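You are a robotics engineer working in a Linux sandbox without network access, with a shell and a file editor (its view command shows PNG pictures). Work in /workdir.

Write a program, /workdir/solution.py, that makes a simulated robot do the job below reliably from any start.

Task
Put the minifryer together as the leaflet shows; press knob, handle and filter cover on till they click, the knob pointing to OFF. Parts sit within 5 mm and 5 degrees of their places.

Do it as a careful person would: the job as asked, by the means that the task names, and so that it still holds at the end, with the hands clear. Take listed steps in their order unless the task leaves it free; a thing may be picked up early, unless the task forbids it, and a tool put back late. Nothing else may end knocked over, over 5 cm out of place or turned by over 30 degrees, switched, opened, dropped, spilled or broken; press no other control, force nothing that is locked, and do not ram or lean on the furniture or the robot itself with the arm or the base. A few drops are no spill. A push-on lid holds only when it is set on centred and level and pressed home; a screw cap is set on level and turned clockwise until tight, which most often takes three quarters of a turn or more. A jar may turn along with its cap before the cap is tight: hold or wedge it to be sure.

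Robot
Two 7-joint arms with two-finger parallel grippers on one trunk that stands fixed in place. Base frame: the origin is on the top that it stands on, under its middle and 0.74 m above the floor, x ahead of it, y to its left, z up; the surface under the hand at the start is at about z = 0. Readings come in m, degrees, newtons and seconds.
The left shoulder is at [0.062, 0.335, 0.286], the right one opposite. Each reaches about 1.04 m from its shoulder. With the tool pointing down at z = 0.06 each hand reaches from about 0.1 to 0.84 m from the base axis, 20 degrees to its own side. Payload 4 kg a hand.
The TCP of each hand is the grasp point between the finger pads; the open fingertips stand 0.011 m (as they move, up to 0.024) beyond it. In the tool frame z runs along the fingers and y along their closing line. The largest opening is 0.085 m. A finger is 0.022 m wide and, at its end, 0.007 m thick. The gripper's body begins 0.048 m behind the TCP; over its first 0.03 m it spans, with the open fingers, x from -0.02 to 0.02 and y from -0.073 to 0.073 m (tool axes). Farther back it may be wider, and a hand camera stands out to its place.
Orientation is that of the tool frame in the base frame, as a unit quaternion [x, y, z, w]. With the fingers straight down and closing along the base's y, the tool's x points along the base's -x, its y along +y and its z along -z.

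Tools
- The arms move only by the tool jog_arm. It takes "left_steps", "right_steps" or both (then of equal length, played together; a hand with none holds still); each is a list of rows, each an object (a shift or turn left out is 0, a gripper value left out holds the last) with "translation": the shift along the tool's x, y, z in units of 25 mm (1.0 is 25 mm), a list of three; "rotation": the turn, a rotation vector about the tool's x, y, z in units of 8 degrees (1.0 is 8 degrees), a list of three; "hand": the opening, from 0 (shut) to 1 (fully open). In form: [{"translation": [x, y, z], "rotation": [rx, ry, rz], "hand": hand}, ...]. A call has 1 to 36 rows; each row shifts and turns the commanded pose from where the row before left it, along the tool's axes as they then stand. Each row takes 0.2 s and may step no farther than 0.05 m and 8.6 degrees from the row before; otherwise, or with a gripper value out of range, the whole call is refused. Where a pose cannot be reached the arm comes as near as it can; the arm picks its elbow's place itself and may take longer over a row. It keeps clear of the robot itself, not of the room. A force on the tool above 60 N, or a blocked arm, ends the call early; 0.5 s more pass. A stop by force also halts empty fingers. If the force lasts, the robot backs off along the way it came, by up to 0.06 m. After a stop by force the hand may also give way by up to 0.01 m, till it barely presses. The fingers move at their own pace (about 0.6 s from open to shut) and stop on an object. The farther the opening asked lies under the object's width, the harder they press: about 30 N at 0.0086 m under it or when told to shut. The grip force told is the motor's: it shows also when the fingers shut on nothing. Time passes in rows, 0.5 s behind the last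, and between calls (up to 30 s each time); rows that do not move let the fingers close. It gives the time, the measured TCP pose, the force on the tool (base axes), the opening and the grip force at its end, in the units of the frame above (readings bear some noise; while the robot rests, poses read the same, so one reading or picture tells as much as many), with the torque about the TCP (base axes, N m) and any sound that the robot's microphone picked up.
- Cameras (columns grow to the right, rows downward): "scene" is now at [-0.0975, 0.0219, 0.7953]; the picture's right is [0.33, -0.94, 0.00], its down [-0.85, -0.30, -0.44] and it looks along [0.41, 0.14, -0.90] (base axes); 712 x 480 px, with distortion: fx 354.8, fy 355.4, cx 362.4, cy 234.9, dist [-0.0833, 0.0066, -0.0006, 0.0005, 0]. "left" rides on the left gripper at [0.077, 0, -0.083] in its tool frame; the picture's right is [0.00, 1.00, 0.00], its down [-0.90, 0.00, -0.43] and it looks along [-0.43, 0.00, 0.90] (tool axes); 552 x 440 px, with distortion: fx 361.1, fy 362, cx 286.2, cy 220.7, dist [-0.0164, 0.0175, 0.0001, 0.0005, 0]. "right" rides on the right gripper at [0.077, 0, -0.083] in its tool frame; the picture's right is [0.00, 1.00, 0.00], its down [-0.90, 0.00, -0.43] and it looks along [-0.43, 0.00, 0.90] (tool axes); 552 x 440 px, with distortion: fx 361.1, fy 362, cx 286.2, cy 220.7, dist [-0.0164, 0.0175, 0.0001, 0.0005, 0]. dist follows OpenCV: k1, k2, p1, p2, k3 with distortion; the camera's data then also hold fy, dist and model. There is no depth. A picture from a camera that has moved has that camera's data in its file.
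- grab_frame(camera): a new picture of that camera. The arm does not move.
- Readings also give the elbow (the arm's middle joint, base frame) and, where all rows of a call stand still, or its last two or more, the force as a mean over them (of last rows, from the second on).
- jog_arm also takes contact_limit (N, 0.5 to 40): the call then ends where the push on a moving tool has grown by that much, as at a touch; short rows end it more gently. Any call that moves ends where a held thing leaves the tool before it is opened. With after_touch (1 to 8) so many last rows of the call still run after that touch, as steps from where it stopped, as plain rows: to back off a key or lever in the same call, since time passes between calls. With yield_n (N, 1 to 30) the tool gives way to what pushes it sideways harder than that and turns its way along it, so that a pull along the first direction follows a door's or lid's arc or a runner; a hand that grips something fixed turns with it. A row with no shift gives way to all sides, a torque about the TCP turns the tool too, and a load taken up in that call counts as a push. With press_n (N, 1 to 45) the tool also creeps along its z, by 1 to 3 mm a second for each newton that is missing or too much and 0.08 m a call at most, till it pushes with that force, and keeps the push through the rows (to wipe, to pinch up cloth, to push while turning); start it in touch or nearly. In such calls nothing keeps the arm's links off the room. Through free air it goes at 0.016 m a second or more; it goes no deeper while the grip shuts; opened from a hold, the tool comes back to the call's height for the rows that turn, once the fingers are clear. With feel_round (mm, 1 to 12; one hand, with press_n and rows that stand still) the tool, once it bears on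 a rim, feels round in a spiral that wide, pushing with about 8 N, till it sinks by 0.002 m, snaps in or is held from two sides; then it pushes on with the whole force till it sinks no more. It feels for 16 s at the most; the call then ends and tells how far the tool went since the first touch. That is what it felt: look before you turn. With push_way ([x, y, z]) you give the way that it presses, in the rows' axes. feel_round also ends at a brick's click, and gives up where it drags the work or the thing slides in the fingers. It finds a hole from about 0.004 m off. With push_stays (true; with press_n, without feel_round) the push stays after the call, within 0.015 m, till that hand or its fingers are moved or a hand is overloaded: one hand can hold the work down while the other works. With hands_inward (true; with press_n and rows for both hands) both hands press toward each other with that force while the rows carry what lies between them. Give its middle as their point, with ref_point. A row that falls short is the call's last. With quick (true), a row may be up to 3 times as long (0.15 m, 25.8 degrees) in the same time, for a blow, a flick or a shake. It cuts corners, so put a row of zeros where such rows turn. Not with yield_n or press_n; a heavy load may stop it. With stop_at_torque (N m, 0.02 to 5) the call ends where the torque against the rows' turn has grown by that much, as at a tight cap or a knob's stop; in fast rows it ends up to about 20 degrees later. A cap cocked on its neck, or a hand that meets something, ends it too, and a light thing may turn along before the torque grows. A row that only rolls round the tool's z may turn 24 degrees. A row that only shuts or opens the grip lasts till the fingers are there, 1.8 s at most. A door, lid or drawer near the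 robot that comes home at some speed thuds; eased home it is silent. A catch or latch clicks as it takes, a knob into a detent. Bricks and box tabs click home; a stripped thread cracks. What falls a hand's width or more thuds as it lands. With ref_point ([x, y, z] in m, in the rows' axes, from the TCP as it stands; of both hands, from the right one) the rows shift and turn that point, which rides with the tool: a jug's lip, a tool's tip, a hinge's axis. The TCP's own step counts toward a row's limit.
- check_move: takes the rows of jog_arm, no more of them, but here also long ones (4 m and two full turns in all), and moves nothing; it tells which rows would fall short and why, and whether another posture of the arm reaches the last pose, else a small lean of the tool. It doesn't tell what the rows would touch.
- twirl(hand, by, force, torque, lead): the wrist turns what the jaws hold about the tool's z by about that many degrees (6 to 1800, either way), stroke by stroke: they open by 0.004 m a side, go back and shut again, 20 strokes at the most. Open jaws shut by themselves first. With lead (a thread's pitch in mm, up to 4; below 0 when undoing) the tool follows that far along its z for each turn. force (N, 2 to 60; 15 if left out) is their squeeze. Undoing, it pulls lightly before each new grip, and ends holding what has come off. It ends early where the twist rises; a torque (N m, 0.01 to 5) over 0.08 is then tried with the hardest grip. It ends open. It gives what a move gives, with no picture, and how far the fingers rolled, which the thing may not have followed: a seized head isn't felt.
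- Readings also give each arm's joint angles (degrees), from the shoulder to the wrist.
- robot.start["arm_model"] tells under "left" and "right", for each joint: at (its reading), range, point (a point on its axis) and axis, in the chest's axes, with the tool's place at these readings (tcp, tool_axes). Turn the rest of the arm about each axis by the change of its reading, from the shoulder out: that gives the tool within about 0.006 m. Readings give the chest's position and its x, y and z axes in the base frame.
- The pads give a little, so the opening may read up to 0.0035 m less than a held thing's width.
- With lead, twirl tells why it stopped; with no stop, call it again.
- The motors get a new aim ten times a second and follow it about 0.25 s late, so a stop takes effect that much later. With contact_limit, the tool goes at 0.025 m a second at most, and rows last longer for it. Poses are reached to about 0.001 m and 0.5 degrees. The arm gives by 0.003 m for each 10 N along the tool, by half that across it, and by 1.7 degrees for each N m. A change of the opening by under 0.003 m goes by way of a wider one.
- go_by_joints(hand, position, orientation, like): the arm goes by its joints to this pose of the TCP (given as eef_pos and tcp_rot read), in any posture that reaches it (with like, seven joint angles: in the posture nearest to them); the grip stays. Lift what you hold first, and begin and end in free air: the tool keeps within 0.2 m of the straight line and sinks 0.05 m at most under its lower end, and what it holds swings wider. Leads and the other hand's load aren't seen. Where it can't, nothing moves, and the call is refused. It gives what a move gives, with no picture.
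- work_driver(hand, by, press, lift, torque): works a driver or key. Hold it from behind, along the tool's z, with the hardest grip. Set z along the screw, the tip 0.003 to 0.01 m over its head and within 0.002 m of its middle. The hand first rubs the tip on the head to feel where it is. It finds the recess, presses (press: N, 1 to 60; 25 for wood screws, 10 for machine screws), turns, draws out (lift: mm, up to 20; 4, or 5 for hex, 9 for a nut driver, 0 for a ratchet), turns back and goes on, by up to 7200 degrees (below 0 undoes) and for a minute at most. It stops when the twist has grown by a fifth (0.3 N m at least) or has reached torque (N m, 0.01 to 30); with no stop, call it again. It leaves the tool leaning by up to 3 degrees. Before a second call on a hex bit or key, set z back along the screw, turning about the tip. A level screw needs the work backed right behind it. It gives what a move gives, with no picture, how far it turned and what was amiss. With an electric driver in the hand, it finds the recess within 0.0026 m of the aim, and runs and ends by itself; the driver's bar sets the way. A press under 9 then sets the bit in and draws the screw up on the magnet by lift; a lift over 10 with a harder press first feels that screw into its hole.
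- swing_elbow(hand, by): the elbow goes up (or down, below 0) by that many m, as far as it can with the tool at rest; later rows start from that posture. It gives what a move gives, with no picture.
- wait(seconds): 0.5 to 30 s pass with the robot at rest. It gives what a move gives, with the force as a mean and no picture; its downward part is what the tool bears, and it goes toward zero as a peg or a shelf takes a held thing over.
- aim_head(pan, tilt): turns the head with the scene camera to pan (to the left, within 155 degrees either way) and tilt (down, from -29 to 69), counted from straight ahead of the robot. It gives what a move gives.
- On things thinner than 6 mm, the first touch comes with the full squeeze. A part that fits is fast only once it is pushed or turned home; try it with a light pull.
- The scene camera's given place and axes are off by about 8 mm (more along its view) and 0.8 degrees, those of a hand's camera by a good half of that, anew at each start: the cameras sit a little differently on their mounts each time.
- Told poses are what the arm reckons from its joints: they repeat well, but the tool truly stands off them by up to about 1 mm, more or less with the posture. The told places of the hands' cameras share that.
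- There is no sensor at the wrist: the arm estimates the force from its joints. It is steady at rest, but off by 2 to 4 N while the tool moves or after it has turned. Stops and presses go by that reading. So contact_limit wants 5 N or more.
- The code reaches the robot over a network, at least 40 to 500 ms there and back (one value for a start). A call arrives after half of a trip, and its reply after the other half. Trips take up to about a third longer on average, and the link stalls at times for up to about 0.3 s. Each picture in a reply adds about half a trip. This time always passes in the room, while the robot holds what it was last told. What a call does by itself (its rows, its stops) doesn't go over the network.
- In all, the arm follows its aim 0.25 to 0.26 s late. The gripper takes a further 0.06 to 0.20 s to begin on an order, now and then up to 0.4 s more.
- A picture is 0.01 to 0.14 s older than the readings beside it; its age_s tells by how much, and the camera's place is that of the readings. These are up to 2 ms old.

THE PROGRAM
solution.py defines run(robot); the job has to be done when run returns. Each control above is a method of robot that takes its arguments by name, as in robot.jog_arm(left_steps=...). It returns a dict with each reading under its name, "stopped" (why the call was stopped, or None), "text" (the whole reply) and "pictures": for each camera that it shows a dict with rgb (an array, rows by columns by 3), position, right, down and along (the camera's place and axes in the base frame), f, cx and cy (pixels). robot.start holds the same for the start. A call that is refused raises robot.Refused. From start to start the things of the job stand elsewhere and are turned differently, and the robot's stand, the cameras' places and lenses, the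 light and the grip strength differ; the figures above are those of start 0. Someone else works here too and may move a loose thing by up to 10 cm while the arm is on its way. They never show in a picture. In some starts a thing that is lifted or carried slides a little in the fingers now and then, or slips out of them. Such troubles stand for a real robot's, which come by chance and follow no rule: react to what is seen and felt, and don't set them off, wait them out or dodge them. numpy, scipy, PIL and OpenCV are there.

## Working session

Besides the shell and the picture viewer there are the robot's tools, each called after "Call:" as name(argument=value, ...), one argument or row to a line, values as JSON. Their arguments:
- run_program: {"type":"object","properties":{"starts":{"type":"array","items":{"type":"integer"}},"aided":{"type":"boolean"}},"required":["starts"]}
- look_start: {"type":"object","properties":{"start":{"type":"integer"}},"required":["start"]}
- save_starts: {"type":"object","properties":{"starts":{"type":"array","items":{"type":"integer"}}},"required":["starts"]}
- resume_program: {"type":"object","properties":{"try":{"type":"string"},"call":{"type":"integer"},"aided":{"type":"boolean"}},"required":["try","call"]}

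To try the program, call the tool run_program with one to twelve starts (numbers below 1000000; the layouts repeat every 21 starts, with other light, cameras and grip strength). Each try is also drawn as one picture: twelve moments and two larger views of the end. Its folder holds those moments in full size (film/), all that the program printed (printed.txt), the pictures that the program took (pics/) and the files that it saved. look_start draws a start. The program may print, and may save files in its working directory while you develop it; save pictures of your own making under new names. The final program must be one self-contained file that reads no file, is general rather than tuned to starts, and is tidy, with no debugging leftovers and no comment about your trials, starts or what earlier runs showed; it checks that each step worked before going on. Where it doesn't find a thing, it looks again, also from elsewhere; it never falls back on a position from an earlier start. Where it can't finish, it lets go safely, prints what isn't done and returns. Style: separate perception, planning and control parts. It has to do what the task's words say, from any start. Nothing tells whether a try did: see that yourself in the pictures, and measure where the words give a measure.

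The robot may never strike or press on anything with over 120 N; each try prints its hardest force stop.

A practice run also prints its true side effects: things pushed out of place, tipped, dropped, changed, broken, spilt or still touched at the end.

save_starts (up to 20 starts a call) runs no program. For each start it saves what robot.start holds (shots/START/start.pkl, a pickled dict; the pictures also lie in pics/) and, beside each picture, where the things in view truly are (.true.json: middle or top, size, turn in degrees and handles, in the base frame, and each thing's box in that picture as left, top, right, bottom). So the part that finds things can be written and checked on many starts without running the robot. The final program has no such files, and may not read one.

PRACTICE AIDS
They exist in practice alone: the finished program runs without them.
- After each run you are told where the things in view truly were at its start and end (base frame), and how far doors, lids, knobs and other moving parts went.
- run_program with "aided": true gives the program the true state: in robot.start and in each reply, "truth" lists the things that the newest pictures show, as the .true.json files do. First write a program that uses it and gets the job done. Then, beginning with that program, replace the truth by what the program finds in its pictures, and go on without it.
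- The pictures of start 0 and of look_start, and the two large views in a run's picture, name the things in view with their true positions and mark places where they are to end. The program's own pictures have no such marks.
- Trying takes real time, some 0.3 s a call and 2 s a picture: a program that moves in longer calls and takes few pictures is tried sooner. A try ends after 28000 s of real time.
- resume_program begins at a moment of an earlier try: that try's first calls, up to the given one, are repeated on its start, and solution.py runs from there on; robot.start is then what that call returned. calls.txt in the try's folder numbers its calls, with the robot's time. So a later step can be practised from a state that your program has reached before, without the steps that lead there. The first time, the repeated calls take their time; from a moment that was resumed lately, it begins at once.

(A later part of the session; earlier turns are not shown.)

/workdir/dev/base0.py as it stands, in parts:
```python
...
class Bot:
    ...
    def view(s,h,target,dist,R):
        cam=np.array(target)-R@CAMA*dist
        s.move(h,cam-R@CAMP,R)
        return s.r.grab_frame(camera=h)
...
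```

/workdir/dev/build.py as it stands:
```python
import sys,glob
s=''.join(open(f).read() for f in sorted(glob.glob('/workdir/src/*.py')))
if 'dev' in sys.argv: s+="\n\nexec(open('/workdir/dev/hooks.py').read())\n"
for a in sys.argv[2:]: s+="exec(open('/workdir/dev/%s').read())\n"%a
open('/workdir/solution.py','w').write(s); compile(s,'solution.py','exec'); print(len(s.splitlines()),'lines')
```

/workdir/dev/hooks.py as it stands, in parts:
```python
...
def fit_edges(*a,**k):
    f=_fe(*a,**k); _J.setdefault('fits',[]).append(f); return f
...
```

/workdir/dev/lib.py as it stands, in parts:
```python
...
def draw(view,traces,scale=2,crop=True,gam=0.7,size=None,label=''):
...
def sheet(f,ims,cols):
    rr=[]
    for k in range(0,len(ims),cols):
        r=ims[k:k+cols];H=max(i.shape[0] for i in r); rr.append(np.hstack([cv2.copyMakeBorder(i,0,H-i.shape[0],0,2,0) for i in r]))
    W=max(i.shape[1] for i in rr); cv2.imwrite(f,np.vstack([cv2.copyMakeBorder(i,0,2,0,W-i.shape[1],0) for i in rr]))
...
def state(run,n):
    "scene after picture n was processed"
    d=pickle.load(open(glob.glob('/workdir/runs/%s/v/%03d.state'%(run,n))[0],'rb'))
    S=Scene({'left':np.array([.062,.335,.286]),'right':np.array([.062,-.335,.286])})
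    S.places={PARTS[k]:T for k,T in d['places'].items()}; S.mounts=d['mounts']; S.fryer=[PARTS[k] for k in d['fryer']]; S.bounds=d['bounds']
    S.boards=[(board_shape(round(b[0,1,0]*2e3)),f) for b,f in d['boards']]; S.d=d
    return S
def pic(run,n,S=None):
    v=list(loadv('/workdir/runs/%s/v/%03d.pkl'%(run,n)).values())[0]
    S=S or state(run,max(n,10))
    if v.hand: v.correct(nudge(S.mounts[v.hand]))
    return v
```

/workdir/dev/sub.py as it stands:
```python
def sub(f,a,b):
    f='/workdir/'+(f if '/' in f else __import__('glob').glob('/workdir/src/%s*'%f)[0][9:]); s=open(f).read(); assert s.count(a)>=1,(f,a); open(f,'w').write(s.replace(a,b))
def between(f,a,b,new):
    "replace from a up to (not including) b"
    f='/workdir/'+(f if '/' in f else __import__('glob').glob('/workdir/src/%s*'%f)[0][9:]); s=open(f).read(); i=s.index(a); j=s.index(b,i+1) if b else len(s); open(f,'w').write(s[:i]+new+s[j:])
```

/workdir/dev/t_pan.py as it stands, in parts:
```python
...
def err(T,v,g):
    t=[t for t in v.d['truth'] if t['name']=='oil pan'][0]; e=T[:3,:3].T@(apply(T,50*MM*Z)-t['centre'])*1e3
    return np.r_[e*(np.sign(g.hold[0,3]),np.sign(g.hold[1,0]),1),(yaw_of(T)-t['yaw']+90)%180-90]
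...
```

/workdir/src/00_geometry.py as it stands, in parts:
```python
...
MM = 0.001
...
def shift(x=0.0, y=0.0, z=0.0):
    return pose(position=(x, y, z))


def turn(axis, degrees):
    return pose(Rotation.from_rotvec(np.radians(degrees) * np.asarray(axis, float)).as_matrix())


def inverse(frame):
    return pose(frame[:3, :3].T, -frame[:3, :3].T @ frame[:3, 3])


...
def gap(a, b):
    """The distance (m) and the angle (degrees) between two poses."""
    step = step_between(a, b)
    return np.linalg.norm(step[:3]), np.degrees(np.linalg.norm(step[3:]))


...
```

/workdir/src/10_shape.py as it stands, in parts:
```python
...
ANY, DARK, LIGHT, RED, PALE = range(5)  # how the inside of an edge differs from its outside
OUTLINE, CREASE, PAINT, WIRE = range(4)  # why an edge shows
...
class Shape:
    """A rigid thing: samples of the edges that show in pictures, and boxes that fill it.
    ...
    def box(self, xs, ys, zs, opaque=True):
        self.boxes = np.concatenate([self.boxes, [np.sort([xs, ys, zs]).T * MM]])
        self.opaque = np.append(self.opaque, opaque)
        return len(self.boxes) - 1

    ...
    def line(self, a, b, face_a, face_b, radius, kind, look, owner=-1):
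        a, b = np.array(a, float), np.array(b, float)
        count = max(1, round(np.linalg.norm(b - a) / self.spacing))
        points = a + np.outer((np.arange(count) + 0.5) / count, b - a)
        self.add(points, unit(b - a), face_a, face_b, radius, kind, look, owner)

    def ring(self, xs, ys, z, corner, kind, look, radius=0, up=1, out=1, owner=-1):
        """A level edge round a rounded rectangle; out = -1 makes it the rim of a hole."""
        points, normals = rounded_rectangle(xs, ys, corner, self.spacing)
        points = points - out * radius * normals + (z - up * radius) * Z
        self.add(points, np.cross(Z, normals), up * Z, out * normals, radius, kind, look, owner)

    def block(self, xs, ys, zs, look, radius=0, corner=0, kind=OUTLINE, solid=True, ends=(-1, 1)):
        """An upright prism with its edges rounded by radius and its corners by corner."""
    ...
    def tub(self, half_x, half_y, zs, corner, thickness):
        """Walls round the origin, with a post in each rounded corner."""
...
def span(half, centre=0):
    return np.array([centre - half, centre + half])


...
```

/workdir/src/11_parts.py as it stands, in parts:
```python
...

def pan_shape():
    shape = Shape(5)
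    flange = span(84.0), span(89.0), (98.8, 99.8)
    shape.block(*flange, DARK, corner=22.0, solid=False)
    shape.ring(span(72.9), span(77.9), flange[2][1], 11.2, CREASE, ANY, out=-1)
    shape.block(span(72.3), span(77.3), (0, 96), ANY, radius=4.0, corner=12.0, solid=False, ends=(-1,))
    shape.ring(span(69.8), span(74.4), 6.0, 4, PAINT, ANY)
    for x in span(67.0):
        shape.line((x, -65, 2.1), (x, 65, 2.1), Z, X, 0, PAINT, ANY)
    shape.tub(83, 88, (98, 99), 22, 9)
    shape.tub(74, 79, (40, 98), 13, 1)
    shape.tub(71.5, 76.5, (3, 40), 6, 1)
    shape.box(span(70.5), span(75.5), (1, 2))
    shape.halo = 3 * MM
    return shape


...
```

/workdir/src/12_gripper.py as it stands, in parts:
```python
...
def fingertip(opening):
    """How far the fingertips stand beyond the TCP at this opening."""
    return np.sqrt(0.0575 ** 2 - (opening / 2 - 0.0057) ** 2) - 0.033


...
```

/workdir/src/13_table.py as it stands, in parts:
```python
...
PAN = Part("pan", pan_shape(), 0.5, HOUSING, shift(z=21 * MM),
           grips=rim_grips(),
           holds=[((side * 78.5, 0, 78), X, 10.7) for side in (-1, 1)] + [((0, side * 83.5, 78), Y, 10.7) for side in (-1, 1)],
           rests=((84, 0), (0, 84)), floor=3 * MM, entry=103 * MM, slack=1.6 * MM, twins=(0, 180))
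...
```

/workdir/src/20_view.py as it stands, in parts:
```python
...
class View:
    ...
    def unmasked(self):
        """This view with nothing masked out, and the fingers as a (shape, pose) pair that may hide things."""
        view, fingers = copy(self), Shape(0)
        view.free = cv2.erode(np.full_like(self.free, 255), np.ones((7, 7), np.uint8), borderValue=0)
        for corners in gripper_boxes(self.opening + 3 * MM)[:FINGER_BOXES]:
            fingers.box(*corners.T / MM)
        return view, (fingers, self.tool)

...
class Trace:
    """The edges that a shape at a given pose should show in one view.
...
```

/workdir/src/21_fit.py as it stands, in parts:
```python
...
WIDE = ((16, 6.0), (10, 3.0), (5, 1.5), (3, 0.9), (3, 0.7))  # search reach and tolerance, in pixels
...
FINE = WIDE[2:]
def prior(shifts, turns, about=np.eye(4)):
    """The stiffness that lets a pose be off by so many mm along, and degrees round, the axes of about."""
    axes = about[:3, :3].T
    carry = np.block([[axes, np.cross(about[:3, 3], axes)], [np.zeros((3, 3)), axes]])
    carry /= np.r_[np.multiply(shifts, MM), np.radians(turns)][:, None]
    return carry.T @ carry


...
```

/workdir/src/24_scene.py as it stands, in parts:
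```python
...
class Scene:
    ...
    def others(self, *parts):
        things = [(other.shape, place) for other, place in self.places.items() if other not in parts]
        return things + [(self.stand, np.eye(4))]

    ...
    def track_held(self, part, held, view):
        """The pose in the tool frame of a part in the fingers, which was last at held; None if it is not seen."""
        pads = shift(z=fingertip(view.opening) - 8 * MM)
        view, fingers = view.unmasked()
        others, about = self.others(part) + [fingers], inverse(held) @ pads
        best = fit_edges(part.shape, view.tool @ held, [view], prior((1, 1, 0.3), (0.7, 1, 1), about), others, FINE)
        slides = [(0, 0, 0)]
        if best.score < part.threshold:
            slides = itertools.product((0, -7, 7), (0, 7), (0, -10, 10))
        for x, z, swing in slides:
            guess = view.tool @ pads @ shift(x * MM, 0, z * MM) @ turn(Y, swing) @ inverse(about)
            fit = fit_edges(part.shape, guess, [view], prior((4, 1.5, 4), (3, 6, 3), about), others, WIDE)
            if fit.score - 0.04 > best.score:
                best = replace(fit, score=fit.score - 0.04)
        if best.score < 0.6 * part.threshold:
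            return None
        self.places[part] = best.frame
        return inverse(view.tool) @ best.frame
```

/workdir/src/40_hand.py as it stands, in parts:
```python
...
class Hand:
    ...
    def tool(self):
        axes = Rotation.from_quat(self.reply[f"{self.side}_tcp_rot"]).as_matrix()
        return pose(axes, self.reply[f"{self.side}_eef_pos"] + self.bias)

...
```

```bash
cd /workdir/dev; python ev.py '030_*'; awk '/PLAN pan/,/DONE pan/' ../runs/030_start118/log.txt | grep -v "'hand'" | cut -c1-150 | head -42; tail -1 ../runs/030_start118/log.txt
```

```text
118 | pan L9/17 c1.7 v17 slid 9/2 187.6 !the pan would not go home! | pan L3/17 c1.8 232.0 !the pan is not where it was! | pan L6/17 c4.0 v35 slid 8/2 v38 slid 1/4 v39 slid 3/1 347.4 !the pan would not go home! 355.5 !SLIP! | pan L12/8 c5.6 RELAY | pan R9/17 c1.4 v56 slid 4/2 v57 slid 5/3 v59 slid 11/4 ctr | head L14/20 c1.6 | knob L16/0 c0.2 | basket L16/0 c0.1 | filter R37/10 c3.3 RELAY | handle L26/10 c5.5 RELAY | handle L16/0 c0.1 | lid L16/0 c0.1 | filter L5/0 c0.1 | cover L16/0 c0.4 feel+ => worst 2.2 mm 1 deg
98 | pan L10/23 c4.7 ctr | head R15/10 c0.7 | knob L5/0 c0.1 | basket L16/0 c0.1 | cover R16/0 c0.5 RELAY | handle L16/0 c2.8 | lid L5/0 c0.1 | filter L5/0 c0.2 | cover L6/10 c0.6 => worst 3.2 mm 1 deg
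  85.3 PLAN pan left grip 9 lean 17 cost 1.7 seat
 126.8   v11 track pan True 0.77/1.0 (-0.6 0.5 -0.7 | 0.2 0.2 0.2) err(0.9 -0.6 -0.1 yaw -0.1 tilt 4.1/4)
 131.8   v12 track pan True 0.71/0.8 (0.5 0.9 -0.5 | 0.1 -0.2 0.0) err(0.1 -0.8 -0.6 yaw -0.1 tilt 3.9/4)
 136.0     #42 l jog_arm {'contact_limit': 8} z 102.8 w 34.4 F [-0.1, 0.1, 0.5] G 0.0  
 137.1   v13 track pan True 0.65/0.5 (0.3 -0.0 -0.7 | 0.0 -0.2 0.1) err(0.1 -0.6 -1.3 yaw 0.0 tilt 3.8/4)
 144.3   v14 held pan 0.66/0.5 0.66/0.5 (0.9 0.9 0.7 | 0.4 -0.5 0.1) w 10.8 err(-0.2 -0.6 -1.0 yaw 0.1 tilt 4.5/5)
 151.7   v15 held pan 0.57/0.5 0.57/0.5 (-0.0 -0.1 -0.1 | 0.0 0.0 -0.0) w 10.8 err(-0.8 -0.5 -1.7 yaw -0.1 tilt 0.0/0)
 151.7   v15 track_fryer housing True 0.76/0.4 0.76/0.4 (0.0 0.0 0.0 | 0.0 0.0 0.0) err(0.3 -0.0 0.1 yaw 0.1 tilt 0.0/0)
 154.5   v16 held pan 0.57/0.5 0.57/0.5 (-0.0 0.1 -0.1 | -0.0 -0.0 0.0) w 10.8 err(-1.3 -1.0 -1.3 yaw 0.5 tilt 0.0/0)
 154.5   v16 track_fryer housing True 0.70/0.4 0.69/0.4 (0.0 0.0 0.0 | 0.0 0.0 0.0) err(0.3 -0.0 0.1 yaw 0.1 tilt 0.0/0)
 156.9   v17 held pan 0.57/0.5 0.57/0.5 0.57/0.5 (-2.3 -9.1 -5.2 | 0.4 1.8 0.4) w 10.8 err(8.5 1.3 -1.5 yaw 0.3 tilt 1.7/2)
 156.9   v17 track_fryer housing True 0.61/0.3 0.61/0.3 (0.0 0.0 0.0 | 0.0 0.0 0.0) err(0.3 -0.0 0.1 yaw 0.1 tilt 0.0/0)
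 159.8   v18 held pan 0.58/0.5 0.59/0.5 (0.0 0.1 -0.0 | -0.0 0.0 -0.2) w 10.8 err(8.5 1.5 -1.5 yaw 0.2 tilt 0.0/1)
 159.8   v18 track_fryer housing True 0.60/0.3 0.60/0.3 (0.0 0.0 0.0 | 0.0 0.0 0.0) err(0.3 -0.0 0.1 yaw 0.1 tilt 0.0/0)
 162.8     #62 l jog_arm {'contact_limit': 8} z 210.1 w 10.8 F [3.4, 2.2, -2.0] G 27.9  STOP stopped in row 7 (left hand): the force on the tool chang
 165.9   v19 held pan 0.60/0.4 0.60/0.4 (0.4 1.1 -0.2 | 2.0 -0.2 0.2) w 10.8 err(12.2 2.2 -1.7 yaw -0.7 tilt 1.8/3)
 165.9   v19 track_fryer housing True 0.74/0.4 0.73/0.4 (0.0 0.0 0.0 | 0.0 0.0 0.0) err(0.3 -0.0 0.1 yaw 0.1 tilt 0.0/0)
 168.7   v20 held pan 0.59/0.4 0.60/0.4 (0.1 -0.1 -0.1 | 0.3 -0.0 0.2) w 10.8 err(12.8 2.6 -1.7 yaw 0.1 tilt 0.0/0)
 168.7   v20 track_fryer housing True 0.68/0.3 0.67/0.3 (0.0 0.0 0.0 | 0.0 0.0 0.0) err(0.3 -0.0 0.1 yaw 0.1 tilt 0.0/0)
 171.1   v21 held pan 0.60/0.4 0.60/0.4 (0.0 -0.1 -0.1 | 0.1 -0.0 0.1) w 10.8 err(12.6 2.5 -2.1 yaw 0.2 tilt 0.0/0)
 171.1   v21 track_fryer housing True 0.64/0.3 0.64/0.3 (0.0 0.0 0.0 | 0.0 0.0 0.0) err(0.3 -0.0 0.1 yaw 0.1 tilt 0.0/0)
 173.9     #73 l jog_arm {'contact_limit': 8} z 212.6 w 10.8 F [2.4, -0.5, -2.4] G 27.8  STOP stopped in row 6 (left hand): the force on the tool chan
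 176.9   v22 held pan 0.61/0.4 0.61/0.4 (0.3 0.2 0.2 | 0.6 -0.1 0.1) w 10.8 err(13.4 2.8 -1.8 yaw 0.3 tilt 0.0/1)
 176.9   v22 track_fryer housing True 0.75/0.3 0.74/0.3 (0.0 0.0 0.0 | 0.0 0.0 0.0) err(0.3 -0.0 0.1 yaw 0.1 tilt 0.0/0)
 179.8   v23 held pan 0.60/0.4 0.60/0.4 (-0.0 -0.0 -0.1 | 0.0 0.0 0.1) w 10.8 err(13.4 3.2 -1.9 yaw 0.4 tilt 0.0/0)
 179.8   v23 track_fryer housing True 0.69/0.3 0.68/0.3 (0.0 0.0 0.0 | 0.0 0.0 0.0) err(0.3 -0.0 0.1 yaw 0.1 tilt 0.0/0)
 182.3   v24 held pan 0.61/0.4 0.61/0.4 (0.0 0.0 -0.0 | 0.0 -0.0 0.0) w 10.8 err(13.8 3.6 -2.0 yaw -0.1 tilt 0.0/0)
 182.3   v24 track_fryer housing True 0.62/0.3 0.62/0.3 (0.0 0.0 0.0 | 0.0 0.0 0.0) err(0.3 -0.0 0.1 yaw 0.1 tilt 0.0/0)
 185.4     #84 l jog_arm {'contact_limit': 8} z 207.8 w 10.8 F [-0.3, -0.2, 0.0] G 27.7  STOP stopped in row 7 (left hand): the force on the tool chan
 187.6 SETBACK the pan would not go home
 198.5     #89 l jog_arm {'contact_limit': 8} z 112.7 w 10.8 F [-0.6, -1.9, -1.7] G 27.5  STOP stopped in row 11 (left hand): the force on the tool ch
 212.0   v26 track_fryer housing True 0.74/0.1 (0.0 0.0 0.0 | 0.0 0.0 0.0) err(0.3 -0.0 0.1 yaw 0.1 tilt 0.0/0)
 212.0   v26 find_fallen pan 0.75/2.0 at [0.164 0.622 0.006] tilt 4 0.75/2.0 0.75/2.0 0.75/2.0  
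 212.0   v26 accept pan False 0.75/2.0  err(0.2 -0.4 -0.4 yaw 0.1 tilt 3.5/3)
 212.0 PLAN pan left grip 3 lean 17 cost 1.8 seat
 227.0   v27 track pan True 0.69/1.0 (1.3 -0.7 0.2 | 0.0 -0.3 -0.1) err(0.0 0.9 -0.2 yaw 0.0 tilt 3.3/3)
 232.0   v28 track pan False 0.07/0.8 (0.0 0.0 0.0 | 0.0 0.0 0.0) err(81.0 -19.1 5.8 yaw 1.0 tilt 3.3/0)
 232.0 SETBACK the pan is not where it was
 244.4   v30 track_fryer housing True 0.71/0.3 0.58/0.4 (2.7 1.3 0.2 | -0.0 0.0 0.0) err(2.2 -2.4 0.3 yaw 0.1 tilt 0.1/0)
 244.4   v30 find_fallen pan 0.73/1.9 at [ 0.081  0.643 -0.   ] tilt 0 0.73/1.9 0.73/1.9 0.73/1.9  
 244.4   v30 accept pan False 0.73/1.9  err(1.0 0.7 -0.3 yaw -0.4 tilt 0.3/0)
 244.4 PLAN pan left grip 6 lean 17 cost 4.0 seat
1165.7 END real 1577 s pan TRUE(-0 -1 -0 yaw -0 tilt 0) control head TRUE(-2 1 -0 yaw 1 tilt 1) knob TRUE(-1 -1 1 yaw 0 tilt 1) basket TRUE(2 0 -0 yaw -1 tilt 0) handle TRUE(1 0 1 yaw 0 tilt 0) lid TRUE(-0 -2 0 yaw 1 tilt 0) filter TRUE(-0 -0 0 yaw 1 tilt 0) filter cover TRUE(-2 -1 0 yaw 1 tilt 0)
```

```bash
cd /workdir/dev && cat > tmp.py <<'E'
from lib import *
r='030_start118'; a=[];b=[]
for n in (13,16,17):
    S=state(r,n); v,f=pic(r,n,S).unmasked(); t=Trace(v,PAN.shape,S.places[PAN],S.others(PAN)+[f])
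    a.append(draw(v,[],1,crop=False)); b.append(draw(v,[t],1,crop=False))
sheet('/tmp/s.png',a+b,3)
E
python tmp.py; grep "held pan" ../runs/030_start118/log.txt | cut -c1-150 | sed -n 12,40p; cat t_pan.py
```

```text
 274.0   v34 held pan 0.68/0.5 0.69/0.5 (0.3 -0.2 -0.3 | 0.0 0.2 -0.1) w 10.8 err(0.1 -0.8 -1.5 yaw -0.7 tilt 2.2/2)
 282.3   v35 held pan 0.65/0.5 0.60/0.5 0.57/0.5 (-2.0 8.1 -5.1 | 0.4 1.8 0.2) w 10.8 err(6.9 0.8 -1.4 yaw 0.4 tilt 1.9/2)
 285.6   v36 held pan 0.66/0.5 0.55/0.5 (-0.0 0.1 -0.0 | -0.2 -0.0 -0.1) w 10.8 err(7.8 0.5 -1.8 yaw -0.2 tilt 0.0/1)
 288.0   v37 held pan 0.69/0.5 0.69/0.5 (-0.0 0.1 0.0 | -0.2 -0.0 -0.2) w 10.8 err(7.6 1.0 -1.9 yaw 0.0 tilt 0.0/0)
 304.8   v38 held pan 0.63/0.5 0.71/0.5 (0.4 1.2 0.3 | 4.2 -0.3 2.0) w 10.8 err(2.0 -1.3 -1.4 yaw 1.0 tilt 4.1/3)
 307.9   v39 held pan 0.62/0.5 0.53/0.5 (-0.1 -2.8 0.1 | -1.2 0.1 -0.8) w 10.8 err(-0.1 -0.9 -1.2 yaw 0.4 tilt 0.9/2)
 310.5   v40 held pan 0.69/0.5 0.68/0.5 (-0.2 -0.7 0.3 | -0.3 0.1 -0.1) w 10.8 err(-0.3 -1.5 -1.4 yaw 0.0 tilt 0.0/0)
 326.8   v41 held pan 0.65/0.5 0.65/0.5 (-0.1 -0.2 -0.4 | -0.0 0.2 0.2) w 10.8 err(0.6 -1.2 -2.0 yaw 0.3 tilt 0.2/1)
 329.6   v42 held pan 0.65/0.5 0.65/0.5 (-0.0 0.0 -0.1 | 0.0 0.0 -0.1) w 10.8 err(-0.1 -0.7 -1.4 yaw 0.2 tilt 0.0/1)
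 332.3   v43 held pan 0.65/0.5 0.65/0.5 (-0.0 -0.0 -0.1 | 0.0 0.0 -0.0) w 10.8 err(-0.1 -1.4 -1.6 yaw 0.1 tilt 0.0/1)
 399.9   v49 held pan 0.54/0.3 0.71/0.3 (2.0 0.4 -2.3 | 0.3 -1.7 0.0) w 8.0 err(-0.1 -0.5 -0.8 yaw 0.3 tilt 2.2/2)
 486.2   v56 held pan 0.66/0.5 0.66/0.5 0.65/0.5 (3.6 1.1 1.8 | -0.3 -1.7 -0.1) w 10.8 err(2.1 -0.5 -2.4 yaw 0.3 tilt 0.2/0)
 494.7   v57 held pan 0.55/0.5 0.56/0.5 0.57/0.4 (-5.0 -4.6 -3.4 | -1.4 2.6 -0.6) w 10.8 err(1.2 1.7 4.1 yaw -0.8 tilt 2.9/4)
 498.3   v58 held pan 0.59/0.4 0.57/0.5 (0.1 0.6 -0.2 | 0.3 -0.0 0.1) w 10.8 err(1.2 1.4 3.6 yaw -1.0 tilt 0.0/2)
 500.9   v59 held pan 0.63/0.6 0.63/0.6 0.53/0.5 (-5.7 1.9 -11.3 | 0.8 4.3 0.4) w 10.8 err(-0.0 1.1 -0.2 yaw -0.6 tilt 4.3/4)
 503.8   v60 held pan 0.56/0.6 0.59/0.6 (-0.1 0.0 0.1 | 0.0 0.0 -0.0) w 10.8 err(0.1 1.0 0.0 yaw -0.6 tilt 0.0/0)
# in-hand tracking of the pan, replayed from the nominal hold; errors of its middle in its own frame
from lib import *
seqs=[]
for d in sorted(glob.glob('/workdir/runs/02[3679]_*')+glob.glob('/workdir/runs/03*_*')):
    R=d.split('/')[-1]; cur=None
    if not os.path.exists(d+'/log.txt'): continue
    for l in open(d+'/log.txt'):
        m=re.search(r'PLAN pan \w+ grip (\d+)',l)
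        if m: cur=[R,PAN.grips[int(m[1])],[]]; seqs.append(cur)
        m=re.search(r'v(\d+) held pan',l)
        if m and len(cur[2])<4:
            S=state(R,int(m[1])); cur[2].append((S,pic(R,int(m[1]),S)))
seqs=[s for s in seqs if len(s[2])>1 and s[1].seats and s[2][0][1].d['truth']]
def err(T,v,g):
    t=[t for t in v.d['truth'] if t['name']=='oil pan'][0]; e=T[:3,:3].T@(apply(T,50*MM*Z)-t['centre'])*1e3
    return np.r_[e*(np.sign(g.hold[0,3]),np.sign(g.hold[1,0]),1),(yaw_of(T)-t['yaw']+90)%180-90]
def evaluate(track,show=False):
    E=[]
    for R,g,vs in seqs:
        held=inverse(g.hold)
        for S,v in vs: h=track(S,held,v); held=held if h is None else h
        E.append(err(v.tool@held,v,g)); u,f=v.unmasked()
        if show: print('%s/%s %s %.2f'%(R[-2:],v.name,' '.join('%.0f'%x for x in E[-1]),judge(PAN.shape,v.tool@held,[u],S.others(PAN)+[f]).score),end=' | ')
    E=np.array(E); print('\nmedian',np.median(E,0).round(1),'p75',np.percentile(abs(E),75,axis=0).round(1),'bad',(abs(E[:,:3]).max(1)>3).sum(),'/',len(E))
if __name__=='__main__':
    evaluate(lambda S,h,v:h,True); evaluate(lambda S,h,v:S.track_held(PAN,h,v),True)
```

View /tmp/s.png

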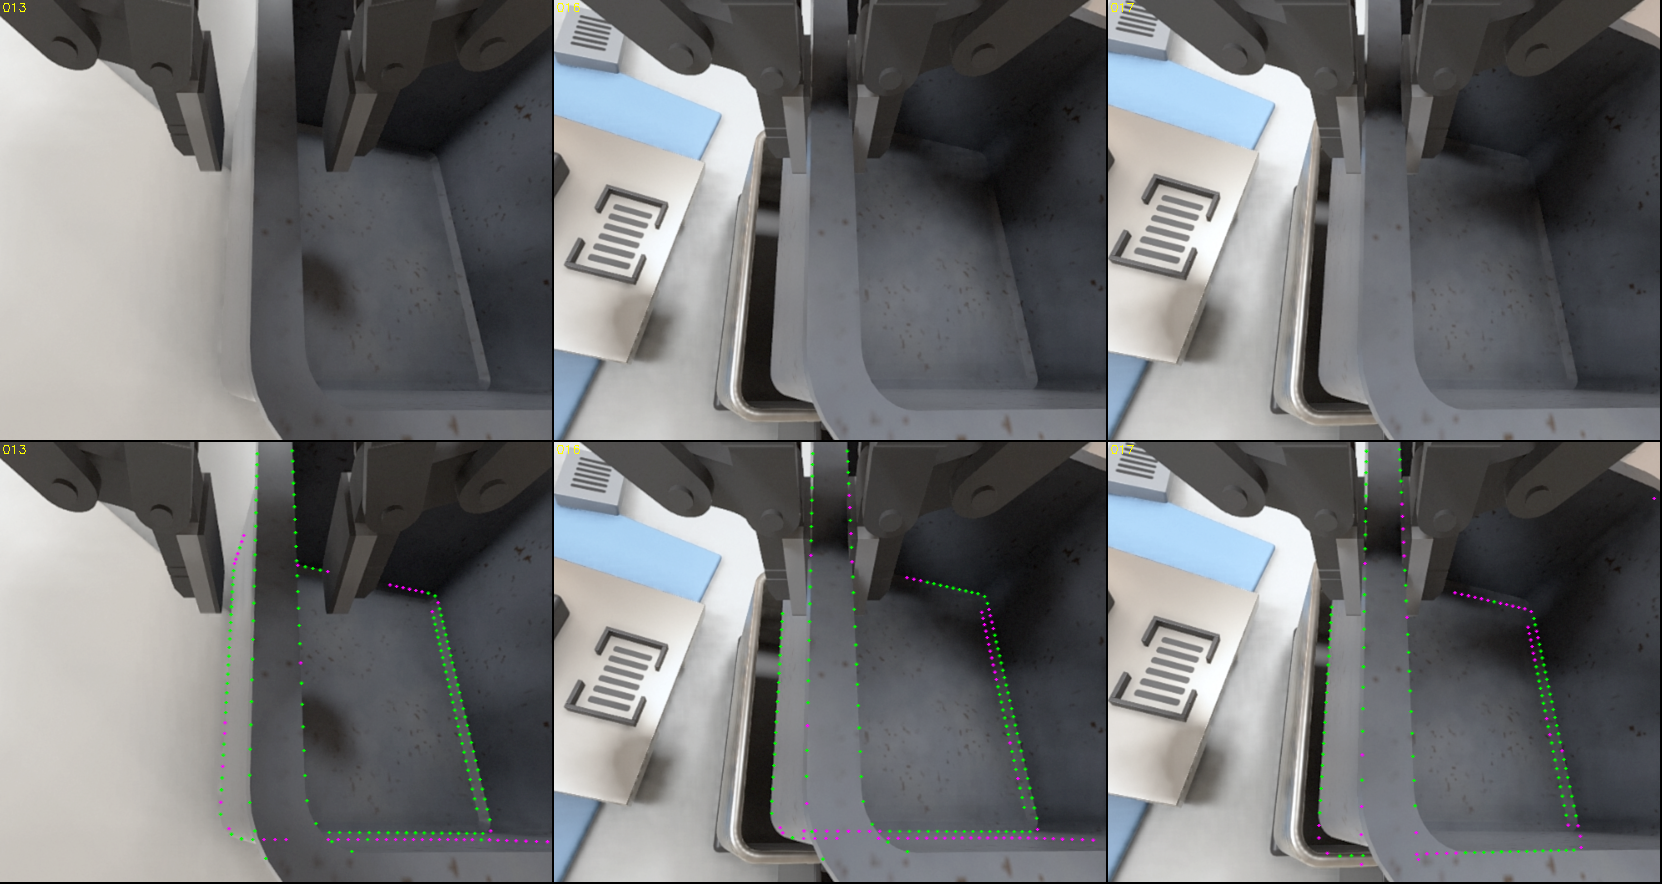

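```bash
cd /workdir/dev && cat ../src/10_shape.py; time python t_pan.py
```

```text
# ======================================================================
# Models
# ======================================================================

ANY, DARK, LIGHT, RED, PALE = range(5)  # how the inside of an edge differs from its outside
OUTLINE, CREASE, PAINT, WIRE = range(4)  # why an edge shows


def rounded_rectangle(xs, ys, corner, spacing):
    """Points along a rounded rectangle at z = 0, and their outward normals."""
    centres = np.array([[xs[1] - corner, ys[1] - corner, 0], [xs[0] + corner, ys[1] - corner, 0],
                        [xs[0] + corner, ys[0] + corner, 0], [xs[1] - corner, ys[0] + corner, 0]])
    points, normals = [], []
    for side in range(4):
        a, b = centres[side], centres[(side + 1) % 4]
        count = round(corner * np.pi / 2 / spacing)
        places = [(a, side + (i + 0.5) / count) for i in range(count)]
        count = round(np.linalg.norm(b - a) / spacing)
        places += [(a + (b - a) * (i + 0.5) / count, side + 1) for i in range(count)]
        for centre, quarters in places:
            normals.append(np.cos(quarters * np.pi / 2) * X + np.sin(quarters * np.pi / 2) * Y)
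            points.append(centre + corner * normals[-1])
    return np.array(points), np.array(normals)


class Shape:
    """A rigid thing: samples of the edges that show in pictures, and boxes that fill it.

    An edge is a strip of a cylinder (of radius 0 if it is sharp) between two faces.
    """

    def __init__(self, spacing):
        self.spacing = spacing
        self.edges = {}
        self.boxes = np.zeros((0, 2, 3))
        self.opaque = np.zeros(0, bool)
        self.mesh = np.zeros((0, 3))  # points amid a dense field of edges
        self.halo = 0.0  # how far beyond its boxes it hides or blurs the edges of other things

    def box(self, xs, ys, zs, opaque=True):
        self.boxes = np.concatenate([self.boxes, [np.sort([xs, ys, zs]).T * MM]])
        self.opaque = np.append(self.opaque, opaque)
        return len(self.boxes) - 1

    def add(self, points, tangent, face_a, face_b, radius, kind, look, owner=-1):
        count = len(points)
        vectors = dict(point=points * MM, tangent=tangent, face_a=face_a, face_b=face_b)
        scalars = dict(radius=radius * MM, kind=kind, look=look, owner=owner)
        new = {key: np.broadcast_to(value, (count, 3)) for key, value in vectors.items()}
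        new.update({key: np.full(count, value) for key, value in scalars.items()})
        self.edges = {key: np.concatenate([self.edges.get(key, value[:0]), value]) for key, value in new.items()}

    def line(self, a, b, face_a, face_b, radius, kind, look, owner=-1):
        a, b = np.array(a, float), np.array(b, float)
        count = max(1, round(np.linalg.norm(b - a) / self.spacing))
        points = a + np.outer((np.arange(count) + 0.5) / count, b - a)
        self.add(points, unit(b - a), face_a, face_b, radius, kind, look, owner)

    def ring(self, xs, ys, z, corner, kind, look, radius=0, up=1, out=1, owner=-1):
        """A level edge round a rounded rectangle; out = -1 makes it the rim of a hole."""
        points, normals = rounded_rectangle(xs, ys, corner, self.spacing)
        points = points - out * radius * normals + (z - up * radius) * Z
        self.add(points, np.cross(Z, normals), up * Z, out * normals, radius, kind, look, owner)

    def block(self, xs, ys, zs, look, radius=0, corner=0, kind=OUTLINE, solid=True, ends=(-1, 1)):
        """An upright prism with its edges rounded by radius and its corners by corner."""
        corner = max(corner, radius)
        inset = 0.3 * corner * np.array([1, -1])
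        owner = self.box(xs + inset, ys + inset, zs) if solid else -1
        for up in ends:
            self.ring(xs, ys, zs[max(up, 0)], corner, kind, look, radius, up, owner=owner)
        for sx, sy in itertools.product((-1, 1), repeat=2):
            x, y = xs[max(sx, 0)] - sx * corner, ys[max(sy, 0)] - sy * corner
            self.line((x, y, zs[0] + radius), (x, y, zs[1] - radius), sx * X, sy * Y, corner, OUTLINE, look, owner)

    def walls(self, xs, ys, zs, thickness, opaque=True):
        for end, inward in ((0, thickness), (1, -thickness)):
            self.box((xs[end], xs[end] + inward), ys, zs, opaque)
            self.box(xs, (ys[end], ys[end] + inward), zs, opaque)

    def post(self, x, y, radius, zs):
        for wide, deep in ((1, 0.4), (0.92, 0.71), (0.71, 0.92), (0.4, 1)):
            self.box(span(wide * radius, x), span(deep * radius, y), zs)

    def tub(self, half_x, half_y, zs, corner, thickness):
        """Walls round the origin, with a post in each rounded corner."""
        for side in (-1, 1):
            self.box((side * half_x, side * (half_x - thickness)), span(half_y - 0.75 * corner), zs)
            self.box(span(half_x - 0.75 * corner), (side * half_y, side * (half_y - thickness)), zs)
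            for end in (-1, 1):
                post = 0.3 * corner + np.array([0, 0.7 * thickness])
                self.box(side * (half_x - post), end * (half_y - post), zs)

    def spot(self, x, y, z, radius, look, up=1):
        self.ring(span(radius, x), span(radius, y), z, radius, PAINT, look, up=up)

    def loop(self, xs, ys, z, stroke):
        """A white oval of the lettering."""
        corner = 0.49 * min(np.ptp(xs), np.ptp(ys))
        self.ring(xs, ys, z, corner, PAINT, LIGHT)
        self.ring(xs - span(stroke), ys - span(stroke), z, corner - stroke, PAINT, DARK)

    def wire(self, corners, radius, bend):
        """A bent rod, whose bends take up the length bend on each side of a corner."""
        corners = np.array(corners, float)
        for a, b in zip(corners, corners[1:]):
            along = unit(b - a) * bend
            owner = self.box(*np.c_[np.minimum(a, b) - radius, np.maximum(a, b) + radius], opaque=False)
            self.line(a + along, b - along, Z, Z, radius, WIRE, ANY, owner)
            self.line(b - along, a + along, Z, Z, radius, WIRE, ANY, owner)

    def hoop(self, xs, ys, z, corner, radius):
        points, normals = rounded_rectangle(xs, ys, corner, self.spacing)
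        for side in (-1, 1):
            self.add(points + z * Z, side * np.cross(Z, normals), Z, Z, radius, WIRE, ANY)

    @cached_property
    def bounds(self):
        return np.array([self.boxes[:, 0].min(axis=0), self.boxes[:, 1].max(axis=0)])

    @lru_cache
    def top_view(self, rest):
        """How the shape looks from above when it is tipped round x and y by the angles of rest.

        Gives its pose on the ground at the origin, some 70 points on its upper edges, and their directions.
        """
        frame = turn(X, rest[0]) @ turn(Y, rest[1])
        low, high = extent(self.boxes, frame)
        frame = shift(*-(low + high)[:2] / 2, -low[2]) @ frame
        up, edges = frame[2, :3], self.edges
        points, tangent = self.contours(10 * up)[0], edges["tangent"] @ frame[:3, :3].T
        widened = self.boxes[self.opaque] + span(4 * MM)[:, None] * (np.abs(up) < 0.1)
        hidden = rays_blocked(10 * up, points + 6 * MM * up, widened).any(axis=1)
        upward = np.maximum(edges["face_a"] @ up, edges["face_b"] @ up * (edges["kind"] != PAINT)) > 0.6
        index = np.flatnonzero((upward | (edges["kind"] == WIRE)) & (np.abs(tangent[:, 2]) < 0.7) & ~hidden)
        picked, distance = [index[0]], np.inf
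        for _ in range(min(len(index), 70) - 1):
            distance = np.minimum(distance, np.linalg.norm(points[index] - points[picked[-1]], axis=1))
            picked.append(index[distance.argmax()])
        return frame, apply(frame, points[picked]), np.degrees(np.arctan2(tangent[picked, 1], tangent[picked, 0]))

    def contours(self, eye):
        """Each edge sample as seen from eye: its point, outward direction, look and whether it shows."""
        edges = self.edges
        kind, face_a, face_b = edges["kind"], edges["face_a"], edges["face_b"]
        sight = unit(eye - edges["point"])
        facing_a, facing_b = dot(face_a, sight), dot(face_b, sight)
        outward = unit(np.cross(edges["tangent"], sight))
        away = np.where((kind == PAINT)[:, None], face_b, face_a + face_b)
        outward[(kind != WIRE) & (dot(outward, away) < 0)] *= -1
        outline = (kind <= CREASE) & (facing_a * facing_b < 0)
        crease = (kind == CREASE) & (np.minimum(facing_a, facing_b) > 0.2)
        shows = outline | crease | (kind == WIRE) | ((kind == PAINT) & (facing_a > 0.2))
        shows &= np.abs(dot(edges["tangent"], sight)) < 0.95
        bulge = np.where(crease[:, None], unit(away), outward)
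        points = edges["point"] + edges["radius"][:, None] * bulge
        return points, outward, np.where(crease, ANY, edges["look"]), shows


def span(half, centre=0):
    return np.array([centre - half, centre + half])


def merge(things, frame):
    """One shape, given in the frame, from (shape, pose) pairs that stand parallel to it."""
    whole, pieces = Shape(0), []
    for shape, place in things:
        into, points, owner = inverse(frame) @ place, shape.edges["point"], shape.edges["owner"]
        clear = np.ones(len(points), bool)
        for other, its_place in things:
            if other.halo and other is not shape:
                offsets = np.abs(apply(inverse(its_place) @ place, points)[:, None] - other.boxes.mean(axis=1))
                clear &= (offsets - np.ptp(other.boxes, axis=1) / 2).max(axis=2).min(axis=1) > 2 * other.halo
        piece = dict(shape.edges, point=apply(into, points), owner=np.where(owner < 0, -1, owner + len(whole.boxes)))
        pieces.append({key: values[clear] for key, values in piece.items()})
        whole.boxes = np.concatenate([whole.boxes, shape.boxes + into[:3, 3]])
        whole.opaque = np.append(whole.opaque, shape.opaque)
    whole.edges = {key: np.concatenate([piece[key] for piece in pieces]) for key in pieces[0]}
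    return whole


83/017 1 0 -1 0 0.54 | 84/017 1 1 -1 0 0.17 | 84/032 1 1 -0 0 0.29 | 85/017 1 -1 1 -0 0.51 | 86/015 -23 1 46 -5 0.10 | 86/031 -0 -0 1 -0 0.32 | 87/022 0 -0 2 0 0.38 | 88/017 -0 1 5 0 0.26 | 89/017 0 1 -0 0 0.37 | 90/017 1 -1 -0 0 0.44 | 91/017 0 -1 -0 -0 0.64 | 92/017 -1 -1 9 -0 0.16 | 93/017 -6 1 24 -0 0.17 | 93/032 0 1 -0 -0 0.27 | 94/017 0 0 2 -0 0.26 | 94/017 0 -1 1 -0 0.28 | 94/032 0 1 2 0 0.24 | 94/047 -0 2 1 -1 0.20 | 94/062 1 1 1 -0 0.39 | 95/017 1 -0 0 0 0.47 | 07/017 -1 1 2 1 0.36 | 97/022 0 -0 1 0 0.34 | 18/017 0 0 4 -0 0.25 | 18/037 -0 -0 5 0 0.22 | 18/059 -3 -1 14 -0 0.21 | 98/017 0 0 1 -0 0.49 | 
median [ 0.3  0.3  1.2 -0.1] p75 [1.2 0.9 3.5 0.4] bad 7 / 26
83/017 0 -0 -1 0 0.76 | 84/017 -0 1 -0 -0 0.63 | 84/032 0 -0 -0 0 0.63 | 85/017 0 -1 1 -0 0.64 | 86/015 -23 1 46 -5 0.10 | 86/031 -1 -1 -1 -1 0.62 | 87/022 -1 -0 -0 0 0.64 | 88/017 0 -0 -1 0 0.74 | 89/017 -0 -0 -0 -0 0.69 | 90/017 1 -1 -1 0 0.59 | 91/017 0 -0 -1 -0 0.66 | 92/017 0 -1 -1 -0 0.50 | 93/017 -6 22 18 -0 0.13 | 93/032 -1 1 -0 -0 0.62 | 94/017 -1 0 -1 -1 0.68 | 94/017 -1 -0 -2 -1 0.73 | 94/032 -1 0 -1 0 0.72 | 94/047 -0 0 -1 -0 0.77 | 94/062 1 0 -0 -0 0.64 | 95/017 0 -0 -1 0 0.69 | 07/017 -1 -0 0 0 0.70 | 97/022 -1 -1 -1 0 0.67 | 18/017 1 9 -1 0 0.59 | 18/037 -1 -1 -1 0 0.64 | 18/059 -1 0 -0 -1 0.63 | 98/017 -0 0 -1 -0 0.75 | 
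median [-0.4 -0.1 -0.5 -0. ] p75 [1.  0.8 1.  0.5] bad 3 / 26
real	0m22.129s
user	0m14.905s
sys	0m1.146s
```

```bash
cd /workdir/dev && cat > tmp.py <<'E'
from t_pan import *
from multiprocessing import Pool
def mk(sp,kind,floor_y,ledge):
    shape = Shape(sp)
    flange = span(84.0), span(89.0), (98.8, 99.8)
    shape.block(*flange, DARK, corner=22.0, solid=False)
    shape.ring(span(72.9), span(77.9), flange[2][1], 11.2, kind, ANY, out=-1)
    shape.spacing=5
    shape.block(span(72.3), span(77.3), (0, 96), ANY, radius=4.0, corner=12.0, solid=False, ends=(-1,))
    shape.ring(span(69.8), span(74.4), 6.0, 4, floor_y, ANY, out=-1)
    for x in span(67.0):
        shape.line((x, -65, 2.1), (x, 65, 2.1), Z, X, 0, PAINT, ANY)
    shape.tub(83, 88, (98, 99), 22, 9)
    shape.tub(74, 79, (40, 98), 13, 1)
    shape.tub(71.5, 76.5, (3, 40), 6, 1)
    if ledge: shape.tub(74,79,(39,40),13,4)
    shape.box(span(70.5), span(75.5), (1, 2))
    shape.halo = 3 * MM
    return shape
good=[]
for R,g,vs in seqs:
    held=inverse(g.hold)
    for S,v in vs:
        h=S.track_held(PAN,held,v)
        if h is not None and abs(err(v.tool@h,v,g)[:3]).max()<2.5: held=h
        if abs(err(v.tool@held,v,g)[:3]).max()<2.5: good.append((R,S,v,g,held))
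good=good[::2]+[x for x in good if x[0].endswith('118')]
def job(a):
    sh=mk(*a); gaps=[];sc=[];E=[]
    for R,S,v,g,held in good:
        u,f=v.unmasked(); o=S.others(PAN)+[f]; pads=shift(z=fingertip(v.opening)-8*MM); about=inverse(held)@pads
        t=fit_edges(sh,v.tool@held,[u],prior((1,1,.3),(.7,1,1),about),o,FINE); w=0; E.append(err(t.frame,v,g))
        for x,z,s in itertools.product((0,-7,7),(0,7),(0,-10,10)):
            fit=fit_edges(sh,v.tool@pads@shift(x*MM,0,z*MM)@turn(Y,s)@inverse(about),[u],prior((4,1.5,4),(3,6,3),about),o,WIDE)
            if abs(err(fit.frame,v,g)[:3]).max()>4: w=max(w,fit.score)
        gaps.append(t.score-w); sc.append(t.score)
    return a,np.percentile(sc,(0,10,50)).round(2),np.percentile(gaps,(0,10,50)).round(2),np.percentile(np.abs(E),90,axis=0).round(1)
with Pool(2) as P:
    for r in P.imap(job,[(5,CREASE,PAINT,0),(5,PAINT,PAINT,1),(2.5,PAINT,PAINT,1),(2.5,PAINT,CREASE,1),(2.5,CREASE,CREASE,1),(1.5,PAINT,PAINT,1)]): print(*r)
E
time python tmp.py
```

```text
(5, 1, 2, 0) [0.52 0.61 0.68] [-0.05 -0.04  0.12] [1.2 1.1 1.3 0.5]
(5, 2, 2, 1) [0.53 0.64 0.72] [0.01 0.04 0.13] [1.1 1.1 1.3 0.5]
(2.5, 2, 2, 1) [0.54 0.66 0.74] [0.02 0.04 0.13] [1.1 1.1 1.4 0.5]
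(2.5, 2, 1, 1) [0.56 0.66 0.75] [-0.01  0.02  0.13] [1.1 1.1 1.4 0.5]
(2.5, 1, 1, 1) [0.56 0.65 0.73] [-0.01  0.01  0.1 ] [1.2 1.3 1.5 0.6]
(1.5, 2, 2, 1) [0.57 0.66 0.75] [0.04 0.05 0.14] [1.2 1.2 1.4 0.5]
real	2m29.211s
user	3m33.233s
sys	0m1.080s
```

```bash
cd /workdir/dev && cat > tmp.py <<'E'
from sub import *
sub('11','''def pan_shape():
    shape = Shape(5)''','''def pan_shape():
    shape = Shape(2.5)''')
sub('11','''11.2, CREASE, ANY, out=-1)
''','''11.2, PAINT, ANY)
    shape.spacing = 5
''')
sub('11','''    shape.tub(71.5, 76.5''','''    shape.tub(74, 79, (39, 40), 13, 4)
    shape.tub(71.5, 76.5''')
sub('10','''radius=0, up=1, out=1, owner=-1):
        """A level edge round a rounded rectangle; out = -1 makes it the rim of a hole."""''','''radius=0, up=1, owner=-1):
        """A level edge round a rounded rectangle."""''')
sub('10','points - out * radius * normals','points - radius * normals')
sub('10','up * Z, out * normals,','up * Z, normals,')
sub('24','''            if fit.score - 0.04 > best.score:
                best = replace(fit, score=fit.score - 0.04)''','''            fit.score -= 0.03 + 2 * gap(fit.frame, view.tool @ held)[0]  # the longer a slide, the rarer
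            best = max(best, fit, key=lambda fit: fit.score)''')
E
python tmp.py; grep -n "out=" ../src/*.py; python t_pan.py | tail -2; cat t_survey.py
```

```text
../src/21_fit.py:22:def prior(shifts, turns, about=np.eye(4)):
83/017 0 -0 -1 0 0.76 | 84/017 -0 1 -0 -0 0.64 | 84/032 0 -0 -0 0 0.64 | 85/017 0 -1 1 -0 0.68 | 86/015 -23 1 46 -5 0.13 | 86/031 -1 -1 -1 -1 0.71 | 87/022 -1 -0 -0 0 0.72 | 88/017 0 -0 -1 0 0.77 | 89/017 -0 -1 -0 -0 0.70 | 90/017 1 -1 -1 0 0.66 | 91/017 0 -0 -0 -0 0.70 | 92/017 0 -1 -1 -0 0.52 | 93/017 -6 0 18 -0 0.21 | 93/032 -1 1 -0 -0 0.61 | 94/017 -1 0 -1 -1 0.75 | 94/017 -1 -1 -2 -1 0.76 | 94/032 -1 0 -1 0 0.74 | 94/047 -0 1 -1 -0 0.76 | 94/062 1 0 -0 -0 0.69 | 95/017 0 -0 -1 1 0.77 | 07/017 -1 -1 0 0 0.70 | 97/022 -1 -1 -1 -0 0.71 | 18/017 0 -1 -1 -0 0.69 | 18/037 -1 -1 -1 0 0.74 | 18/059 -1 0 -0 -1 0.73 | 98/017 -0 0 -1 -0 0.79 | 
median [-0.4 -0.2 -0.6 -0.1] p75 [1.  0.7 1.  0.5] bad 2 / 26
from t_plan import *
out={}
for n in (list(map(int,sys.argv[1:])) or range(42,63)):
    V,T,tilt=load_survey(n); arms=arms_of(n); t0=time.time()
    S=Scene({h:a.shoulder for h,a in arms.items()}); S.survey(V); line=''
    for k,p in P.items():
        if p not in S.places: line+=' MISSING '+k; continue
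        f=nearest_twin(p,S.places[p],T[k]); e=np.linalg.norm(centre(k,f)-centre(k,T[k]))*1e3; a=wrap(yaw_of(f)-yaw_of(T[k])); t=tilt_of(f)-tilt[k]
        if e>3 or abs(a)>3 or abs(t)>2.5: line+=' %s %.1f %.0f %.1f'%(k,e,a,t)
    print(n%21,round(time.time()-t0),len(S.boards),line)
    out[n]=({k:S.places[p] for k,p in P.items() if p in S.places},S.mounts,[(s.boxes,f) for s,f in S.boards],S.bounds)
for n in out: pickle.dump(out[n],open(f'/workdir/dev/scenes/{n}.pkl','wb'))
```

```bash
cd /workdir/dev && (timeout 570 python t_survey.py $(seq 42 52) > /tmp/a.txt 2>&1 & timeout 570 python t_survey.py $(seq 53 62) > /tmp/b.txt 2>&1; wait); cat /tmp/a.txt /tmp/b.txt | tr '\n' ';'; cd ..; python dev/build.py dev
```

```text
0 34 2 ;1 32 2 ;2 34 2 ;3 33 2 ;4 35 2 ;5 34 2  basket 1.1 -0 2.6;6 36 2 ;7 44 2 ;8 38 2  filter 0.6 -0 3.8;9 37 2  pan 3.3 -0 0.1;10 36 1  MISSING pan MISSING basket;11 34 2 ;12 33 2  knob 0.4 4 0.0;13 35 2 ;14 33 2 ;15 35 2 ;16 36 2 ;17 40 2  handle 0.9 -0 3.6;18 39 2 ;19 35 2 ;20 37 2  filter 3.9 1 -0.9 cover 3.6 -0 0.0;2150 lines
```

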